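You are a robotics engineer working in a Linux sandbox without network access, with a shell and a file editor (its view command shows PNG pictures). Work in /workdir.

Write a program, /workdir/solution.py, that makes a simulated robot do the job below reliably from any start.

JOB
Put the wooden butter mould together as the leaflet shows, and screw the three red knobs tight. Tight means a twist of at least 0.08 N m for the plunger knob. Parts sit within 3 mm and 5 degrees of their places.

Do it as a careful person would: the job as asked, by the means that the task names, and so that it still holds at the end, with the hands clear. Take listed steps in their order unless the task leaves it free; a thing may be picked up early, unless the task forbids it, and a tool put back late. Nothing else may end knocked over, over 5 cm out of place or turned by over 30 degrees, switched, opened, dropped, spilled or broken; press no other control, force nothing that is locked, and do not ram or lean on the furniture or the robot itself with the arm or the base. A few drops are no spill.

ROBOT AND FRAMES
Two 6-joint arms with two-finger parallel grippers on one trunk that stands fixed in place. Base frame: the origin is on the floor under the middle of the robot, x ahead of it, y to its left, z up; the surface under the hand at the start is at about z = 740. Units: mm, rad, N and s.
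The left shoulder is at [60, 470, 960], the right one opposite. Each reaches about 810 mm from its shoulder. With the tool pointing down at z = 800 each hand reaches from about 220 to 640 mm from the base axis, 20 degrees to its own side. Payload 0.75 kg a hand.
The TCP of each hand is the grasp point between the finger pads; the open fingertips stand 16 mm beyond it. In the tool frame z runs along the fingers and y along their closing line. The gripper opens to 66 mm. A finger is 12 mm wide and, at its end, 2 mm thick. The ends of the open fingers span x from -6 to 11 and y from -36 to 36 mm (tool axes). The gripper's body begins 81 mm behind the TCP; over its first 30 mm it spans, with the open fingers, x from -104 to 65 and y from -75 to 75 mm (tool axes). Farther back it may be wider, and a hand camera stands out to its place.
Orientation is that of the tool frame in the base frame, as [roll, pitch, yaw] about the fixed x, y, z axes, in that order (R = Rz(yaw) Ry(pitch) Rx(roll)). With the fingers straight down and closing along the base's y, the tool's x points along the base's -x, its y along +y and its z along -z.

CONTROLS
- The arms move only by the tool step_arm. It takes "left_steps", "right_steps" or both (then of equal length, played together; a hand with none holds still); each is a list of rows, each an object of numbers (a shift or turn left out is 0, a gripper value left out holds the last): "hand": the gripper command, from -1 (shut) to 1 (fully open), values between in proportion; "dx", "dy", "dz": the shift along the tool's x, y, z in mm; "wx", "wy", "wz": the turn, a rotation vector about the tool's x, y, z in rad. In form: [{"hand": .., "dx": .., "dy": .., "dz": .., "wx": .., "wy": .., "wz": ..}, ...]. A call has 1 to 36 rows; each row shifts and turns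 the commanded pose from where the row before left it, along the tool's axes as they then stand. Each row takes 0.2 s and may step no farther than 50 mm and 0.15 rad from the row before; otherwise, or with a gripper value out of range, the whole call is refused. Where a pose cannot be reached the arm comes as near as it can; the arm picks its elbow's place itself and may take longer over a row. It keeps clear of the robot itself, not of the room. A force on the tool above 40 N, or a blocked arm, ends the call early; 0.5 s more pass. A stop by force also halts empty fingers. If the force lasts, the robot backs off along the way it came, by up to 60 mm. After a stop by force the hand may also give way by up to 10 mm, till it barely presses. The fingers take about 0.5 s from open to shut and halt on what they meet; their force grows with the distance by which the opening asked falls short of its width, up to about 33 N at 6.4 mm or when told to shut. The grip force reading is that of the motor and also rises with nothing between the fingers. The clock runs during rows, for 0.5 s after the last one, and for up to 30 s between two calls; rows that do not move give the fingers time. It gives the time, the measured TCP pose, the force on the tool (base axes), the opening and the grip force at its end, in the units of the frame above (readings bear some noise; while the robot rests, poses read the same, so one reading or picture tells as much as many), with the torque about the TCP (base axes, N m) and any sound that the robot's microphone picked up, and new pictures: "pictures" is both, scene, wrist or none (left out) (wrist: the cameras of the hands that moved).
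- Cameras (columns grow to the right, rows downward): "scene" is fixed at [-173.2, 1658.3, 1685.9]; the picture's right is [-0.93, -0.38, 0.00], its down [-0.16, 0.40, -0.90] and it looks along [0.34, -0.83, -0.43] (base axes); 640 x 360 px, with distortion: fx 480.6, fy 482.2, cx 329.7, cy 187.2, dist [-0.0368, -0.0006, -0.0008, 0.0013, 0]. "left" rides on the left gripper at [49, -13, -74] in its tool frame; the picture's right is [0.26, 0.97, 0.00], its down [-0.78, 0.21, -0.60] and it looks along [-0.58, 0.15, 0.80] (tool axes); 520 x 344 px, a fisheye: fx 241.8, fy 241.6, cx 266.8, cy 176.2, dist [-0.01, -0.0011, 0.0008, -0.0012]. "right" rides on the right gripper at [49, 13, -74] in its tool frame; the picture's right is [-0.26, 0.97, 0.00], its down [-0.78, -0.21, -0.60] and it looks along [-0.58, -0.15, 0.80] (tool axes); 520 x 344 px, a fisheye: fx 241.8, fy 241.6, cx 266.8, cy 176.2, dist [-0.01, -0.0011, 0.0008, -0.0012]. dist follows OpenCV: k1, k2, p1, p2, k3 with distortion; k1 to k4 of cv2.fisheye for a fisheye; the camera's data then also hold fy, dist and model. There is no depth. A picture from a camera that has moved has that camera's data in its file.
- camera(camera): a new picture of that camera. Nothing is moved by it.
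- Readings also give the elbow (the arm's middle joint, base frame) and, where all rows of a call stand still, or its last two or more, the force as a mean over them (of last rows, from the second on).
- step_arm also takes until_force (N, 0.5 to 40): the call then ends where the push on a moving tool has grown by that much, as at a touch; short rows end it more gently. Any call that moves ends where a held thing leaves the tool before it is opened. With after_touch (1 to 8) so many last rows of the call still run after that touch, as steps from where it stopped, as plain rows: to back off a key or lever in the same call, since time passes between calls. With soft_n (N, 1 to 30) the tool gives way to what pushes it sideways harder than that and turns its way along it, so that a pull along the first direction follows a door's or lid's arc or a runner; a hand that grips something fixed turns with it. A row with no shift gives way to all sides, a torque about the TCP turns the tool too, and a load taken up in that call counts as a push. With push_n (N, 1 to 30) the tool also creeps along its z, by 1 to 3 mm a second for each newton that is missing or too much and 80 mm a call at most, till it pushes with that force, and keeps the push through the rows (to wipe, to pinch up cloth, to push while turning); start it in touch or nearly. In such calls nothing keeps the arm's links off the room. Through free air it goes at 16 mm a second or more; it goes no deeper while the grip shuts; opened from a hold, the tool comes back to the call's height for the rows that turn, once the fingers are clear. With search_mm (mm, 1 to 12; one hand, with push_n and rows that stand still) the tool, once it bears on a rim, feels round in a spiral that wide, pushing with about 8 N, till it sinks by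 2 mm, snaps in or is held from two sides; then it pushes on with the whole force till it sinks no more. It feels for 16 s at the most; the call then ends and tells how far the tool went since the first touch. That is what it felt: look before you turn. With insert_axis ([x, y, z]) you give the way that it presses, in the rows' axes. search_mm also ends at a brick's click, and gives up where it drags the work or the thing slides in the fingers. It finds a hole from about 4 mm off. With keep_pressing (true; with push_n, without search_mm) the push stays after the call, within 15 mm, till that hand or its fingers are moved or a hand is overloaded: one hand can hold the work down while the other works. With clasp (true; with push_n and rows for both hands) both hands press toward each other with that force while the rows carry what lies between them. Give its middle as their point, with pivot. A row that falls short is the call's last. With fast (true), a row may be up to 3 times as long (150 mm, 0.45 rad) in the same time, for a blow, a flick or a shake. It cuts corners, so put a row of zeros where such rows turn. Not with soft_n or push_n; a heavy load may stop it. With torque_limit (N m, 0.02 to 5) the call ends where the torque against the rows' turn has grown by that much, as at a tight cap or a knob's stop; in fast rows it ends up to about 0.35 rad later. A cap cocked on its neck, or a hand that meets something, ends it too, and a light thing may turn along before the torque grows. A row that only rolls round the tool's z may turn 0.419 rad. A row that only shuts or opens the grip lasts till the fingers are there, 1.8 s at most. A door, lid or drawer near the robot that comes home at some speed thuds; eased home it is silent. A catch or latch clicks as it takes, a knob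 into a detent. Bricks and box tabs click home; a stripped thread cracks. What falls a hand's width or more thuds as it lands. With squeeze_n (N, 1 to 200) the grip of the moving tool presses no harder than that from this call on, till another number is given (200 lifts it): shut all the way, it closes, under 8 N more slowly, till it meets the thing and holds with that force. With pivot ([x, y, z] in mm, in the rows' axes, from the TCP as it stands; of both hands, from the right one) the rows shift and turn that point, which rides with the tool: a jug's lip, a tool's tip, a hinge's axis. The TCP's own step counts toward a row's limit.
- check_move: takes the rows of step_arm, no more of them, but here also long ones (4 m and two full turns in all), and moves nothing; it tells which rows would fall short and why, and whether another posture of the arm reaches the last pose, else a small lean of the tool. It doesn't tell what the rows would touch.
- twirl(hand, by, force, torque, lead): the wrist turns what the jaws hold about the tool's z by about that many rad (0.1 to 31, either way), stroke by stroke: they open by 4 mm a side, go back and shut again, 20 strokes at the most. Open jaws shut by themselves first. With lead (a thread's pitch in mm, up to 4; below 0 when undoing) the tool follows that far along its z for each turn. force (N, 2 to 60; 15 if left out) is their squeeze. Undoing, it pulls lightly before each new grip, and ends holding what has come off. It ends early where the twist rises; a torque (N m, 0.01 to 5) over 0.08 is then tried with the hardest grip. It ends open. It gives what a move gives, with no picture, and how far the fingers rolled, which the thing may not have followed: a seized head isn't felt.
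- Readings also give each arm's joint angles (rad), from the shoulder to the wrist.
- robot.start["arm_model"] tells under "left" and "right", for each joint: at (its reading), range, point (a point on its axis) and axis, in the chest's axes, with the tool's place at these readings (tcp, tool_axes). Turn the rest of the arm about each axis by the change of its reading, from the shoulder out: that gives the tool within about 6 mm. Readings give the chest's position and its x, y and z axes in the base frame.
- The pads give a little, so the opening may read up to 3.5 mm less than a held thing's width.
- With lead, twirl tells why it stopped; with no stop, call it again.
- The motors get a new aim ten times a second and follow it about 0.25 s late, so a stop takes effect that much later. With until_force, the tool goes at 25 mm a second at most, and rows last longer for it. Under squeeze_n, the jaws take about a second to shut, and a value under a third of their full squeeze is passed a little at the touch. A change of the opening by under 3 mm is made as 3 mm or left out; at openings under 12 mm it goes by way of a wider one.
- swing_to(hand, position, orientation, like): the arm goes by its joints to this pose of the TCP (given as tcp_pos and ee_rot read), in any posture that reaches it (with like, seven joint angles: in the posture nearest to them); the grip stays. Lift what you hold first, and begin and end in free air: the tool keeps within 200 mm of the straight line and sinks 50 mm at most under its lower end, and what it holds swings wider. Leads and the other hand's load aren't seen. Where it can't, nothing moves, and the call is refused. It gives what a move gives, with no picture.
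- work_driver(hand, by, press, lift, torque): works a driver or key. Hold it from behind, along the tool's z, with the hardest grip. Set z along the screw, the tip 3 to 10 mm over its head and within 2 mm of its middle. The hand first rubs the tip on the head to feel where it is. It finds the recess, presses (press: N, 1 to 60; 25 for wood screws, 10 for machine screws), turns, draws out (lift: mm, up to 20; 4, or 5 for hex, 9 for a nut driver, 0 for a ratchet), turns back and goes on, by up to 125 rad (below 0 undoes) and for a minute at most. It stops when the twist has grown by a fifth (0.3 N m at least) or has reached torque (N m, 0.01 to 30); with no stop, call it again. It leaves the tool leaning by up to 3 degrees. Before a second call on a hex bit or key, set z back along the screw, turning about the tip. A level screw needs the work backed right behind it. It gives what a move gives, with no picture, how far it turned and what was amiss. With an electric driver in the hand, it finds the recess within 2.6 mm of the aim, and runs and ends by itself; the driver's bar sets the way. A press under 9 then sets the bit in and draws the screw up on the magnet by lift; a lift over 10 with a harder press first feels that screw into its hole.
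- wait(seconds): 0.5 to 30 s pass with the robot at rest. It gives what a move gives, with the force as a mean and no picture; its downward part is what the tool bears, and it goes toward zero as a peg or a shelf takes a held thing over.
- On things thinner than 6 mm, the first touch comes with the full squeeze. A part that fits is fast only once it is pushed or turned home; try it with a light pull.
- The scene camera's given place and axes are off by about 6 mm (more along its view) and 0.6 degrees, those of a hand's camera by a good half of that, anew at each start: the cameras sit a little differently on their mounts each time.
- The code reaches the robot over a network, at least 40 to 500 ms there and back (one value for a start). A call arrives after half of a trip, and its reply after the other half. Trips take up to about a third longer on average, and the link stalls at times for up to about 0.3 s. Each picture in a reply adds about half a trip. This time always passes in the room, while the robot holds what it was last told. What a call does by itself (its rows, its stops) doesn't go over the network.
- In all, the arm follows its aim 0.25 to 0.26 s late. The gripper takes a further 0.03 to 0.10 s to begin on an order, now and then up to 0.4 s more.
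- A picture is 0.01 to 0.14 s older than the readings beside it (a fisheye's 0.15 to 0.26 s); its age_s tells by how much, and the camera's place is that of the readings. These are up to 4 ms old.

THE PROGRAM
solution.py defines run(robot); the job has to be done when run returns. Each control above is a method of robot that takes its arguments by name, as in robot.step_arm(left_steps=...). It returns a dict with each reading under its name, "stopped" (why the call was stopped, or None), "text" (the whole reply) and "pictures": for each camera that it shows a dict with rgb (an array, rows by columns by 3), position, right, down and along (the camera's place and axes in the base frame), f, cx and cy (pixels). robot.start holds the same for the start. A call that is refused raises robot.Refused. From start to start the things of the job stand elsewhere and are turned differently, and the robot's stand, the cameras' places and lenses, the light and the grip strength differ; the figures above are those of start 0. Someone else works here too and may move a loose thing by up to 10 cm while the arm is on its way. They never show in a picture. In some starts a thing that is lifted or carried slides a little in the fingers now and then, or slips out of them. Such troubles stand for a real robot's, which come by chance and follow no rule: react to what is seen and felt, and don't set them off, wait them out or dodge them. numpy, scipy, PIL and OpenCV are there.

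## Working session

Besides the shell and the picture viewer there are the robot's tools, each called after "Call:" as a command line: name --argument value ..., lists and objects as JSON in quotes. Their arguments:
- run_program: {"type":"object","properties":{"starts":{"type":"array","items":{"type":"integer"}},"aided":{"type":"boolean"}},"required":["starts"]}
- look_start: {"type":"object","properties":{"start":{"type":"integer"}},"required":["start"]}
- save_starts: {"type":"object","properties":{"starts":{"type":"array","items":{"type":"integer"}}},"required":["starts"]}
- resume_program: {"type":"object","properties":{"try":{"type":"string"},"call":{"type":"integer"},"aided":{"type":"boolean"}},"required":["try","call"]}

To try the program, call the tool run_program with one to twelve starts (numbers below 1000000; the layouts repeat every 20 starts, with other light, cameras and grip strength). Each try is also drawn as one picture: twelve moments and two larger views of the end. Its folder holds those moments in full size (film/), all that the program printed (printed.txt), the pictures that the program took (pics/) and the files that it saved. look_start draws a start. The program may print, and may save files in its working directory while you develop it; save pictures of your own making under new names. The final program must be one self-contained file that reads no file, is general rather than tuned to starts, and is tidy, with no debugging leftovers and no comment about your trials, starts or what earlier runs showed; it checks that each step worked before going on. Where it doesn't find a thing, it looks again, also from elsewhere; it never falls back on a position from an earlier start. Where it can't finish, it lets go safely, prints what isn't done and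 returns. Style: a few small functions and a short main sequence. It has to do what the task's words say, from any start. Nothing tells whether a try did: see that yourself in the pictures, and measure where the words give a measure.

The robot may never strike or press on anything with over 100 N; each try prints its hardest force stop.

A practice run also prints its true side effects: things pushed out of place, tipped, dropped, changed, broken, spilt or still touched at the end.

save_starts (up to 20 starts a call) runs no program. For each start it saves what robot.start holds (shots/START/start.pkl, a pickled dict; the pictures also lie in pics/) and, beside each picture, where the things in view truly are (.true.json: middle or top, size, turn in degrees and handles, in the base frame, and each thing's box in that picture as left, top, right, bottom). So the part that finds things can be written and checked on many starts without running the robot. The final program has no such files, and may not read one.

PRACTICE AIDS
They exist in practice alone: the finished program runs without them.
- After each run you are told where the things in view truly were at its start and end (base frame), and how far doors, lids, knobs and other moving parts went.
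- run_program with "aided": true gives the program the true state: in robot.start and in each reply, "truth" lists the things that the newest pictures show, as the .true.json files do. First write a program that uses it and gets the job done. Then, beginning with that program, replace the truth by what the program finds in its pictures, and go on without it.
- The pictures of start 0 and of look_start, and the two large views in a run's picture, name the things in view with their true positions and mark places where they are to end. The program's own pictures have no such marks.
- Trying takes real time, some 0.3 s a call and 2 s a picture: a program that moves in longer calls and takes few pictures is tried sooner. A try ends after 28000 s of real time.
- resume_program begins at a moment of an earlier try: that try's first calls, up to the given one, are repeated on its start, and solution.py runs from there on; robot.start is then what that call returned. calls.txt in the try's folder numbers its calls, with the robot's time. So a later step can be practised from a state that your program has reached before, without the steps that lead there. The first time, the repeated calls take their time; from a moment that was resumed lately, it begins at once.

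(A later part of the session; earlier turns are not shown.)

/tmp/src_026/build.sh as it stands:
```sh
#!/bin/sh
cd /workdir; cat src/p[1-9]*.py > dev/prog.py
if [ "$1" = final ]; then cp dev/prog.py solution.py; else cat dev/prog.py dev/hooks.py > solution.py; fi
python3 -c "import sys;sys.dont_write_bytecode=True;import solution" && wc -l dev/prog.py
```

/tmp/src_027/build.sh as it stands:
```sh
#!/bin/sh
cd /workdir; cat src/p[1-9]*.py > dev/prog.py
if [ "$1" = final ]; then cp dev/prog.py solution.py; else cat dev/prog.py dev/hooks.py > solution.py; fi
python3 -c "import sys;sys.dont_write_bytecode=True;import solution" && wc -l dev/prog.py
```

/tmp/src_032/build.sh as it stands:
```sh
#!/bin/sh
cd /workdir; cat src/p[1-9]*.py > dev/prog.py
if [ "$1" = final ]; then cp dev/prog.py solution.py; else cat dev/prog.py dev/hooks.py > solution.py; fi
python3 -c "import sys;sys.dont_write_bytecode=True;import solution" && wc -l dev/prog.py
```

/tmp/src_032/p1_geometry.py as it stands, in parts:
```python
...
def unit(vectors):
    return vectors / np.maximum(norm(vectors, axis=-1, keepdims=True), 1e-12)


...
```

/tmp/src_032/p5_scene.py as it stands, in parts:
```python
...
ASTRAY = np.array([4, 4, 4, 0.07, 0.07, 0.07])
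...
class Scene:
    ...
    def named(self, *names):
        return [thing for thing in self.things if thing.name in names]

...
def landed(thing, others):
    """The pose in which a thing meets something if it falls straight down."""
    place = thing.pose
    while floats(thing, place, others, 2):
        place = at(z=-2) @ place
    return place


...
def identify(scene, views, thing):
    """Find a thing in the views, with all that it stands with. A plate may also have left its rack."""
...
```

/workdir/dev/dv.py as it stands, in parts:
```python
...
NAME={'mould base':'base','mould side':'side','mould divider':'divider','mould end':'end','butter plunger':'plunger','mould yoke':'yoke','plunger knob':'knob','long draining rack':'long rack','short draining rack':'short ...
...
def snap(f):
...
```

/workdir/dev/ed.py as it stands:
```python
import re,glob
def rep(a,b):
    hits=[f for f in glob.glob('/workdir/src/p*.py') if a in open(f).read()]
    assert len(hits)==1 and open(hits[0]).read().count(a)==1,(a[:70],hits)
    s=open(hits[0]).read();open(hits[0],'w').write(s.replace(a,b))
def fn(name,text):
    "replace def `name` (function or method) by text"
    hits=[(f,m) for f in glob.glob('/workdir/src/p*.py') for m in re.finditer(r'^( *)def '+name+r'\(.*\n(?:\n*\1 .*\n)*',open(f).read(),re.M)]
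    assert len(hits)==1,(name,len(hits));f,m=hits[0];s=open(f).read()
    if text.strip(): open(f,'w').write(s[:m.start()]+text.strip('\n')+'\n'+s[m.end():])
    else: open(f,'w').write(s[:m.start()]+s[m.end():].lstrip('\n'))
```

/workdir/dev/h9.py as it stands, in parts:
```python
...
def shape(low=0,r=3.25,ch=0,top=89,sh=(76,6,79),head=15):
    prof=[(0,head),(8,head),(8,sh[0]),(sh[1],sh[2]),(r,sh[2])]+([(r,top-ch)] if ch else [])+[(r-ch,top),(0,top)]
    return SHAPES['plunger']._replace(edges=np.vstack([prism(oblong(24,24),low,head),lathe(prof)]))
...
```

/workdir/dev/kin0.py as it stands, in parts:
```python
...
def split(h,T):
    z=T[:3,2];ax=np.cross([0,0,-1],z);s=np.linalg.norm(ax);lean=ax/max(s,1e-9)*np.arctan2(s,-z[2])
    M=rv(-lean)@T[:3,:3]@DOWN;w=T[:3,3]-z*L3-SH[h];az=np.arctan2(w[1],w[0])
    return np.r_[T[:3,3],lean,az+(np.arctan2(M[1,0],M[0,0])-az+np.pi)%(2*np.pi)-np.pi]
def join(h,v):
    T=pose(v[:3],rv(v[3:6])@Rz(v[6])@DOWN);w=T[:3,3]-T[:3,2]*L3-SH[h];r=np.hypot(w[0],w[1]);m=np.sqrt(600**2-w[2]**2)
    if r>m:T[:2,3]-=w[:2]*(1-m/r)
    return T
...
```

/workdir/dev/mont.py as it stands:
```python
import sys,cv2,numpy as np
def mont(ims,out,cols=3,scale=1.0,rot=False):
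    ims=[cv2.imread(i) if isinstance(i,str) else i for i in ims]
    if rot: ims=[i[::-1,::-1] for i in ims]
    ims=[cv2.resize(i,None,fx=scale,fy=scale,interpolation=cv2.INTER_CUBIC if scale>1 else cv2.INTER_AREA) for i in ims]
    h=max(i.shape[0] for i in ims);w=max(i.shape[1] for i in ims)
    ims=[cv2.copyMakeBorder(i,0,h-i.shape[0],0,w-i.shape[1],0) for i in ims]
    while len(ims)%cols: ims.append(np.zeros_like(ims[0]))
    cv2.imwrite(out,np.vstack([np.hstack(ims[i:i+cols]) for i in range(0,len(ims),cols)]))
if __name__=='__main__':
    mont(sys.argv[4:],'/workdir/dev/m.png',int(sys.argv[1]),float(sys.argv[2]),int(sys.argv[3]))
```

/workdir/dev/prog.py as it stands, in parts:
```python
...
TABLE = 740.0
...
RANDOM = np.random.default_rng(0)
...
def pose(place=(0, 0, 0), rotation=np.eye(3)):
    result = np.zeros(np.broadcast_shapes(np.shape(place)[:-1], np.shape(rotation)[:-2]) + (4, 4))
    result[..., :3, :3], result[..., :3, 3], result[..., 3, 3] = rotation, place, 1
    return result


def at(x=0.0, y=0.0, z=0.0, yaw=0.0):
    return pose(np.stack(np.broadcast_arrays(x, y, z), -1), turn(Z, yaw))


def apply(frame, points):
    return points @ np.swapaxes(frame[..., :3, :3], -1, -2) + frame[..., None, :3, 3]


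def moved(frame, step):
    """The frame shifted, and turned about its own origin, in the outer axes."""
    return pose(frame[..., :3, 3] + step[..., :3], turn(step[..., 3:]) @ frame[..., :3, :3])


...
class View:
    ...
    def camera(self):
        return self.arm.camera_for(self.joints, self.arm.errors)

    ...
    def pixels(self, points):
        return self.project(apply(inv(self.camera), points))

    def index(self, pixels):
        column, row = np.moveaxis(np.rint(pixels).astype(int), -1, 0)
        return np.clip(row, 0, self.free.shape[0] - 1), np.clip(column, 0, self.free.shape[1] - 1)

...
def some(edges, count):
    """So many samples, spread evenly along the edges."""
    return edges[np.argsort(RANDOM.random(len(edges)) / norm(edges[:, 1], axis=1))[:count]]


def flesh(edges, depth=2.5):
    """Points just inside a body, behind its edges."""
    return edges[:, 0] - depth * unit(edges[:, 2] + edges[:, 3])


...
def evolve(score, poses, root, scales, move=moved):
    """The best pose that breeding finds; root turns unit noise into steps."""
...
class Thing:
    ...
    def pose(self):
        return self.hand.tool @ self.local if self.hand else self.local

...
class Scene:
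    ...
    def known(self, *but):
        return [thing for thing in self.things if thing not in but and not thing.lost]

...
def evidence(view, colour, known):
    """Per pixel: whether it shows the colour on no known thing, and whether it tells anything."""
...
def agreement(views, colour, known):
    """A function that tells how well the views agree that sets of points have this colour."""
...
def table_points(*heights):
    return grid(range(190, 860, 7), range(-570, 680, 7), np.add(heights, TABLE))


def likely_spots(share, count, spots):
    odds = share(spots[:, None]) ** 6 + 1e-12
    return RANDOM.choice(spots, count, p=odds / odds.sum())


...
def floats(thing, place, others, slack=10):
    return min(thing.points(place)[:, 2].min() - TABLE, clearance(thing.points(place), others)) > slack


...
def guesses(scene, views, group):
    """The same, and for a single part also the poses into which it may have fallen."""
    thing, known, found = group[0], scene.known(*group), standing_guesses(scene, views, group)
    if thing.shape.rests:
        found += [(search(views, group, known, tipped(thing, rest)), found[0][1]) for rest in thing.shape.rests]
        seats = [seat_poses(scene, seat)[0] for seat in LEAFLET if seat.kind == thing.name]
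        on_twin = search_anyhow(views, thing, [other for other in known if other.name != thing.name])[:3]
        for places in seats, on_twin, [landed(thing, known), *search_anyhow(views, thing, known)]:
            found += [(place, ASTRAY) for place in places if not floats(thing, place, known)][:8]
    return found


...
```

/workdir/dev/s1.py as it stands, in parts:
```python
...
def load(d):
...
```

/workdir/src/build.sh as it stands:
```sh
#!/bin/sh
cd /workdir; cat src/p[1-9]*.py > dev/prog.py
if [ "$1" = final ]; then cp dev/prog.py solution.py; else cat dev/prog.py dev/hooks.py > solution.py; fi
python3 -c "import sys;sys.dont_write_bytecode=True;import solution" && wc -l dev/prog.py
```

```bash
cd /workdir/dev; cat > b0.py <<'E'
"list snapshots with a loose part and its true pose"
from dv import *
out=[]
for f in sorted(glob.glob('../runs/*/snap_*_id_*.pkl')):
    if any(k in f for k in ('base','rack','knob')): continue
    try: s,v,t,tr=snap(f)
    except Exception as e: print('bad',f[-40:],repr(e)[:50]);continue
    c=[u for u in tr if NAME.get(u['name'])==t.name and all(norm(o.middle-u['centre'])>12 for o in s.named(t.name) if o is not t and not o.lost)]
    if not c or len(v)<2: continue
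    u=min(c,key=lambda u:norm(u['centre']-t.middle));out.append((f,t.name,len(v),u['centre'],u['tilt']))
pickle.dump(out,open('cases.pkl','wb'))
print(len(out))
for n in 'plunger side divider end yoke'.split(): print(n,sorted(o[4] for o in out if o[1]==n))
E
timeout 560 python3 b0.py | tail -20 | cut -c1-400; sed -n 1,91p ../src/p1_geometry.py | grep -A7 "^def apply\|^def pose\|^def grid\|^def circle"; grep -n "def plunger_shape" -A12 ../src/p2_shapes.py
```

```text
228
plunger [0, 0, 0, 0, 0, 0, 0, 0, 0, 0, 0, 0, 0, 0, 0, 0, 0, 0, 0, 0, 0, 0, 0, 0, 0, 0, 0, 0, 0, 0, 0, 0, 0, 0, 0, 0, 0, 0, 0, 0, 0, 0, 0, 0, 0, 0, 0, 0, 0, 0, 0, 0, 31, 31, 31, 31, 78, 84, 86, 105, 105]
side [0, 0, 0, 0, 0, 0, 0, 0, 0, 0, 0, 0, 0, 0, 0, 0, 0, 0, 0, 0, 0, 0, 0, 0, 0, 0, 2, 19, 19, 19, 19, 19, 19, 19, 19, 20, 25, 26, 26, 90, 90, 115]
divider [0, 0, 0, 0, 0, 0, 0, 0, 0, 0, 0, 0, 0, 0, 0, 0, 67, 79, 81, 90, 90, 90, 90, 90, 90, 90, 90, 90, 90, 90, 90, 90, 90]
end [0, 0, 0, 0, 0, 0, 0, 0, 0, 0, 0, 7, 14, 19, 19, 19, 19, 19, 20, 26, 28, 28, 28, 28, 84, 90, 90, 90, 90, 90, 90, 90, 90, 90, 90, 112, 158]
yoke [0, 0, 0, 0, 0, 0, 0, 0, 0, 0, 0, 0, 0, 0, 0, 0, 0, 0, 0, 0, 0, 0, 0, 0, 0, 0, 0, 0, 0, 0, 0, 0, 0, 0, 0, 0, 0, 0, 0, 0, 0, 0, 0, 0, 0, 0, 0, 0, 0, 0, 0, 0, 0, 0, 10]
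def pose(place=(0, 0, 0), rotation=np.eye(3)):
    result = np.zeros(np.broadcast_shapes(np.shape(place)[:-1], np.shape(rotation)[:-2]) + (4, 4))
    result[..., :3, :3], result[..., :3, 3], result[..., 3, 3] = rotation, place, 1
    return result


def at(x=0.0, y=0.0, z=0.0, yaw=0.0):
    return pose(np.stack(np.broadcast_arrays(x, y, z), -1), turn(Z, yaw))
--
def apply(frame, points):
    return points @ np.swapaxes(frame[..., :3, :3], -1, -2) + frame[..., None, :3, 3]


def moved(frame, step):
    """The frame shifted, and turned about its own origin, in the outer axes."""
    return pose(frame[..., :3, 3] + step[..., :3], turn(step[..., 3:]) @ frame[..., :3, :3])

--
def grid(*axes):
    return np.stack(np.meshgrid(*axes, indexing="ij"), -1).reshape(-1, len(axes)).astype(float)


107:def plunger_shape():
108-    stem = lathe([(0, 15), (8, 15), (8, 76), (6, 79), (4, 79), (4, 88.2), (3.2, 89), (0, 89)])
109-    pinches = [*all_round(58, 16, 34), *all_round(70, 16, 34, cost=0.6, spot=TIPS),
110-               Pinch(6 * Z, X, 48, 58, 0.7), Pinch(6 * Z, Y, 48, 58, 0.7)]
111-    return Shape("pale", np.vstack([prism(oblong(24, 24), 0, 15), stem]),
112-                 [box(24, 24, 0, 15), *pillar(8, 0, 76), box(2.3, 2.3, 0, 89)], pinches, 4, [X * 1.84, LYING], 0.5, 79)
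113-
114-
115-def knob_shape():
116-    edges = lathe([(4, 8), (4, 0), (12.2, 0), (16, 7.8), (16, 19.3), (11.3, 26), (0, 26)])
117-    pinches = all_round(11.5, 29.5, 43, spot=(0, 0, 8)) + all_round(16, 29.5, 43, cost=1, spot=TIPS)
118-    boxes = [*pillar(15.7, 7.7, 19.2), box(7.8, 7.8, 0, 26)]
119-    return Shape("red", edges, boxes, pinches, 12, [LYING, X * np.pi, X * 2.18, X * 0.95], 0.45)
```

```bash
cd /workdir/dev; cat > b1.py <<'E'
"benchmark of the any-pose search"
from dv import *
import importlib
fn=getattr(importlib.import_module('alt'),sys.argv[1]) if sys.argv[1]!='old' else search_anyhow
cases=[c for c in pickle.load(open('cases.pkl','rb')) if c[4]>3]
if len(sys.argv)>2: cases=[c for c in cases if sys.argv[2] in c[0]]
res={};t0=time.time()
for f,name,n,centre,tl in cases:
    s,v,t,tr=snap(f);known=s.known(t)
    P=[p for p in fn(v,t,known) if not floats(t,p,known)][:7]
    e=[(norm(apply(p,t.extent*(0,0,.5))[0]-centre),abs(np.degrees(np.arccos(p[2,2]))-tl)) for p in P]
    good=[i for i,(a,b) in enumerate(e) if a<10 and b<12]
    res.setdefault(name,[]).append(f"{tl}/{n}:{good[0] if good else 'X'}")
for k,r in res.items(): print(k,sum('X' not in x for x in r),len(r),' '.join(r))
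print('time per case',(time.time()-t0)/len(cases))
E
cat > alt.py <<'E'
from prog import *
def covering(views, maps, thing, centre):
    points = centre + RANDOM.normal(size=(900, 3)) * norm(thing.extent * (1, 1, 0.5)) * 0.55
    rays = []
    for view, shown in zip(views, maps):
        votes = shown[view.index(view.pixels(points))] @ (2, -1)
        rays += [(*view.camera[:3, 3], *point, vote) for point, vote in zip(points, votes) if vote]
    rays = RANDOM.permutation(np.array(rays))[:450]
    boxes = np.float32(thing.boxes)
    def score(poses):
        back = inv(poses)
        start = np.float32(apply(back, rays[:, :3]));way = 1 / np.float32(apply(back, rays[:, 3:6]) - start + 1e-9)
        start, way = np.moveaxis(start, -1, 0).copy(), np.moveaxis(way, -1, 0).copy()
        hit = False
        for box in boxes:
            low, high = [(corner.reshape((3,) + (1,) * (start.ndim - 1)) - start) * way for corner in box]
            hit = hit | (np.maximum(low, high).min(0) > np.minimum(low, high).max(0))
        return hit @ rays[:, 6]
    return score

def a1(views, thing, known):
    share, edges = agreement(views, thing.shape.colour, known), some(thing.shape.edges, 100)
    maps = [evidence(view, thing.shape.colour, known) for view in views]
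    inside, outside, half = flesh(edges, 2), flesh(edges, -3), thing.extent * (1, 1, 0.5)
    root = np.diag(np.r_[1, 1, 1, 1 / np.sqrt(half @ half - half ** 2)])
    def score(poses):
        points = apply(poses, inside)
        return share(points) - 0.6 * share(apply(poses, outside)) - 0.02 * np.maximum(0, TABLE - points[..., 2].min(-1))
    def move(poses, steps):
        return poses @ at(z=half[2]) @ moved(pose(), steps) @ at(z=-half[2])
    found, space = [], table_points(6, 26, 45, 70, 90, 112)
    nearest_first = space[norm((space - thing.middle)[:, :2], axis=1).argsort()]
    for count in 1000, 4000, 16000, None, None:
        spots = likely_spots(share, 2000, nearest_first[:count])
        turns = Rotation.from_quat(RANDOM.normal(size=(len(spots), 4))).as_matrix()
        best = evolve(score, pose(spots, turns) @ at(z=-half[2]), root, np.geomspace(14, 3, 10), move)
        centre = apply(best, inside).mean(0)
        cover = covering(views, maps, thing, centre)
        found += [evolve(cover, np.r_[[best], pose(centre, turns[:1000]) @ pose(-inside.mean(0))], root, np.geomspace(10, 1.5, 10), move)]
    return found
E
(python3 b1.py old > b_old.txt 2>&1 &) ; timeout 570 python3 b1.py a1 plunger; cat b_old.txt
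```

```text
plunger 9 9 105/3:0 84/3:2 105/3:0 86/3:0 78/3:0 31/3:1 31/19:0 31/22:0 31/19:1
time per case 7.125863790512085
```

```bash
cd /workdir/dev; timeout 575 python3 b1.py a1; cat b_old.txt
```

```text
side 9 15 19/3:X 19/3:0 19/3:0 20/3:X 26/19:X 25/22:X 26/19:X 19/3:0 115/3:0 90/3:0 19/3:1 19/3:0 19/3:0 90/3:1 19/3:X
end 18 26 19/3:0 158/3:1 7/3:0 112/3:4 90/3:0 20/3:0 19/3:1 28/3:X 28/19:0 28/22:0 28/19:X 90/3:0 19/3:1 90/3:X 90/18:X 90/21:X 90/18:X 14/3:0 26/3:X 19/3:0 90/3:1 19/3:0 90/3:X 84/3:0 90/3:0 90/3:0
plunger 8 9 105/3:1 84/3:1 105/3:0 86/3:1 78/3:0 31/3:0 31/19:1 31/22:0 31/19:X
yoke 1 1 10/3:2
divider 15 17 90/3:0 81/3:X 90/3:0 90/3:0 90/3:0 90/3:0 67/3:0 79/3:X 90/3:0 90/3:0 90/3:0 90/3:0 90/3:0 90/3:0 90/3:0 90/3:0 90/3:0
time per case 5.176607689436744
side 11 15 19/3:6 19/3:0 19/3:0 20/3:X 26/19:X 25/22:X 26/19:X 19/3:0 115/3:3 90/3:0 19/3:0 19/3:0 19/3:0 90/3:0 19/3:0
end 18 26 19/3:0 158/3:0 7/3:0 112/3:0 90/3:0 20/3:0 19/3:4 28/3:X 28/19:1 28/22:0 28/19:0 90/3:0 19/3:0 90/3:X 90/18:X 90/21:X 90/18:X 14/3:0 26/3:X 19/3:0 90/3:0 19/3:0 90/3:X 84/3:0 90/3:0 90/3:X
plunger 5 9 105/3:0 84/3:0 105/3:0 86/3:0 78/3:X 31/3:X 31/19:5 31/22:X 31/19:X
yoke 1 1 10/3:0
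divider 15 17 90/3:0 81/3:X 90/3:0 90/3:0 90/3:0 90/3:0 67/3:0 79/3:X 90/3:0 90/3:0 90/3:0 90/3:0 90/3:0 90/3:0 90/3:0 90/3:0 90/3:0
time per case 6.081918565665974
```

```bash
cd /workdir/src; PYTHONPATH=../dev python3 - <<'E'
from ed import *
fn('hidden','''def struck(boxes, start, eye):
    """Which lines from their starts to an eye run into one of the boxes."""
    start, way = np.asfortranarray(start), np.asfortranarray(unit(eye - start) + 1e-9)
    result = np.zeros(way.shape[:-1], bool)
    for corners in boxes:
        low, high = [(corner - start) / way for corner in corners]
        result |= np.maximum(low, high).min(-1) > np.maximum(np.minimum(low, high).max(-1), 1)
    return result


def hidden(eye, points, things, margin=-0.35):
    """Which points have one of the things between them and the eye."""
    result = np.zeros(len(points), bool)
    for thing in things:
        back = inv(thing.pose)
        result |= struck(thing.boxes + [[-margin], [margin]], apply(back, points), apply(back, eye))
    return result
''')
fn('search_anyhow','''def covering(views, thing, known, centre):
    """A function that scores poses near a centre by how well a thing's outline covers just what shows of its colour."""
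    points, rays = centre + RANDOM.normal(size=(900, 3)) * norm(thing.extent * (1, 1, 0.5)) * 0.55, []
    for view in views:
        votes = evidence(view, thing.shape.colour, known)[view.index(view.pixels(points))] @ (2, -1)
        eyes = np.broadcast_to(view.camera[:3, 3], points.shape)
        rays.extend(np.c_[3 * points - 2 * eyes, eyes, votes][votes != 0])
    rays = RANDOM.permutation(np.reshape(rays, (-1, 7)))[:450]
    return lambda poses: struck(thing.boxes, apply(inv(poses), rays[:, :3]), apply(inv(poses), rays[:, 3:6])) @ rays[:, 6]


def search_anyhow(views, thing, known, reaches=(1000, 4000, 16000, None, None)):
    """Poses, leaning or lying on anything, at which a thing fills what shows of its colour; near ones first."""
    share, edges = agreement(views, thing.shape.colour, known), some(thing.shape.edges, 100)
    inside, outside, half = flesh(edges, 2), flesh(edges, -3), thing.extent * (1, 1, 0.5)
    root = np.diag(np.r_[1, 1, 1, 1 / np.sqrt(half @ half - half ** 2)])

    def score(poses):
        points = apply(poses, inside)
        return share(points) - 0.6 * share(apply(poses, outside)) - 0.02 * np.maximum(0, TABLE - points[..., 2].min(-1))

    def move(poses, steps):
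        return poses @ at(z=half[2]) @ moved(pose(), steps) @ at(z=-half[2])

    found, space = [], table_points(6, 26, 45, 70, 90, 112)
    nearest_first = space[norm((space - thing.middle)[:, :2], axis=1).argsort()]
    for count in reaches:
        turned = pose(rotation=Rotation.from_quat(RANDOM.normal(size=(2000, 4))).as_matrix()) @ pose(-inside.mean(0))
        poses = pose(likely_spots(share, len(turned), nearest_first[:count])) @ turned
        best = evolve(score, poses, root, np.geomspace(14, 1.5, 12), move)
        centre = apply(best, inside).mean(0)
        poses = np.r_[move(best, np.pi * np.eye(6)[2:]), pose(centre) @ turned[:1000]]
        found += [evolve(covering(views, thing, known, centre), poses, root, np.geomspace(10, 1.5, 10), move), best]
    return found
''')
rep('''        on_twin = search_anyhow(views, thing, [other for other in known if other.name != thing.name])[:3]
        for places in seats, on_twin, [landed(thing, known), *search_anyhow(views, thing, known)]:
            found += [(place, ASTRAY) for place in places if not floats(thing, place, known)][:8]
''','''        on_twin = search_anyhow(views, thing, [other for other in known if other.name != thing.name], (2000, None))
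        places = seats + on_twin + [landed(thing, known)] + search_anyhow(views, thing, known)
        found += [(place, ASTRAY) for place in places if not floats(thing, place, known)]
''')
E
./build.sh; awk 'length>120' *.py; cd ../dev; cp /tmp/src_032/p*.py /tmp/; cat /tmp/src_032/p[1-9]*.py > prog_old.py
cat > b2.py <<'E'
"benchmark of identify on odd poses"
import sys
if sys.argv[1]=='old':
    import prog_old;sys.modules['prog']=prog_old
from dv import *
cases=[c for c in pickle.load(open('cases.pkl','rb')) if c[4]>3 and c[2]<5]
res={};t0=time.time()
for f,name,n,centre,tl in cases:
    s,v,t,tr=snap(f);r=identify(s,v,t)
    a,b=norm(t.middle-centre),abs(np.degrees(np.arccos(t.pose[2,2]))-tl)
    res.setdefault(name,[]).append(f"{tl}:"+('X' if not r else 'ok' if a<9 and b<8 else f'W{a:.0f}/{b:.0f}'))
    print(f[8:],res[name][-1],flush=True)
for k,r in res.items(): print('#',k,sum('ok' in x for x in r),len(r),' '.join(r))
print('# time per case',(time.time()-t0)/len(cases))
E
export OMP_NUM_THREADS=1 OPENBLAS_NUM_THREADS=1; python3 b2.py old > b2_old.txt 2>&1 & python3 b2.py new > b2_new.txt 2>&1; wait; grep '#' b2_old.txt b2_new.txt; tail -3 b2_new.txt
```

```text
1833 dev/prog.py
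    return lambda poses: struck(thing.boxes, apply(inv(poses), rays[:, :3]), apply(inv(poses), rays[:, 3:6])) @ rays[:, 6]
b2_old.txt:# side 10 12 19:ok 19:W49/19 19:ok 20:X 19:ok 115:ok 90:ok 19:ok 19:ok 19:ok 90:ok 19:ok
b2_old.txt:# end 18 20 19:ok 158:ok 7:ok 112:ok 90:ok 20:ok 19:ok 28:ok 90:ok 19:ok 90:X 14:ok 26:X 19:ok 90:ok 19:ok 90:ok 84:ok 90:ok 90:ok
b2_old.txt:# plunger 4 6 105:ok 84:ok 105:ok 86:ok 78:X 31:X
b2_old.txt:# yoke 1 1 10:ok
b2_old.txt:# divider 16 17 90:ok 81:ok 90:ok 90:ok 90:ok 90:ok 67:ok 79:W4/10 90:ok 90:ok 90:ok 90:ok 90:ok 90:ok 90:ok 90:ok 90:ok
b2_old.txt:# time per case 9.94334980419704
b2_new.txt:# side 10 12 19:ok 19:W49/19 19:ok 20:X 19:ok 115:ok 90:ok 19:ok 19:ok 19:ok 90:ok 19:ok
b2_new.txt:# end 19 20 19:ok 158:ok 7:ok 112:ok 90:ok 20:ok 19:ok 28:ok 90:ok 19:ok 90:X 14:ok 26:ok 19:ok 90:ok 19:ok 90:ok 84:ok 90:ok 90:ok
b2_new.txt:# plunger 6 6 105:ok 84:ok 105:ok 86:ok 78:ok 31:ok
b2_new.txt:# yoke 1 1 10:ok
b2_new.txt:# divider 15 17 90:ok 81:W2/11 90:ok 90:ok 90:ok 90:ok 67:ok 79:W4/10 90:ok 90:ok 90:ok 90:ok 90:ok 90:ok 90:ok 90:ok 90:ok
b2_new.txt:# time per case 8.900727378470558
# yoke 1 1 10:ok
# divider 15 17 90:ok 81:W2/11 90:ok 90:ok 90:ok 90:ok 67:ok 79:W4/10 90:ok 90:ok 90:ok 90:ok 90:ok 90:ok 90:ok 90:ok 90:ok
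# time per case 8.900727378470558
```

```bash
cd /workdir/dev; grep -v "ok$\|#" b2_new.txt; python3 - <<'E'
from dv import *
ims=[]
for l in open('b2_new.txt'):
    if l[0]=='#' or l.strip().endswith('ok') or 'divider' in l: continue
    s,v,t,tr=snap('../runs/'+l.split()[0])
    ims+=[np.asarray(w.lens['rgb'])[...,::-1] for w in v[-3:]]
mont(ims,'m.png',3,1,True)
E
```

```text
020_start904/snap_0130_id_side.pkl 19:W49/19
021_start904/snap_0204_id_side.pkl 20:X
030_start903/snap_0498_id_divider.pkl 81:W2/11
030_start911/snap_0772_id_end.pkl 90:X
031_start903/snap_0495_id_divider.pkl 79:W4/10
```

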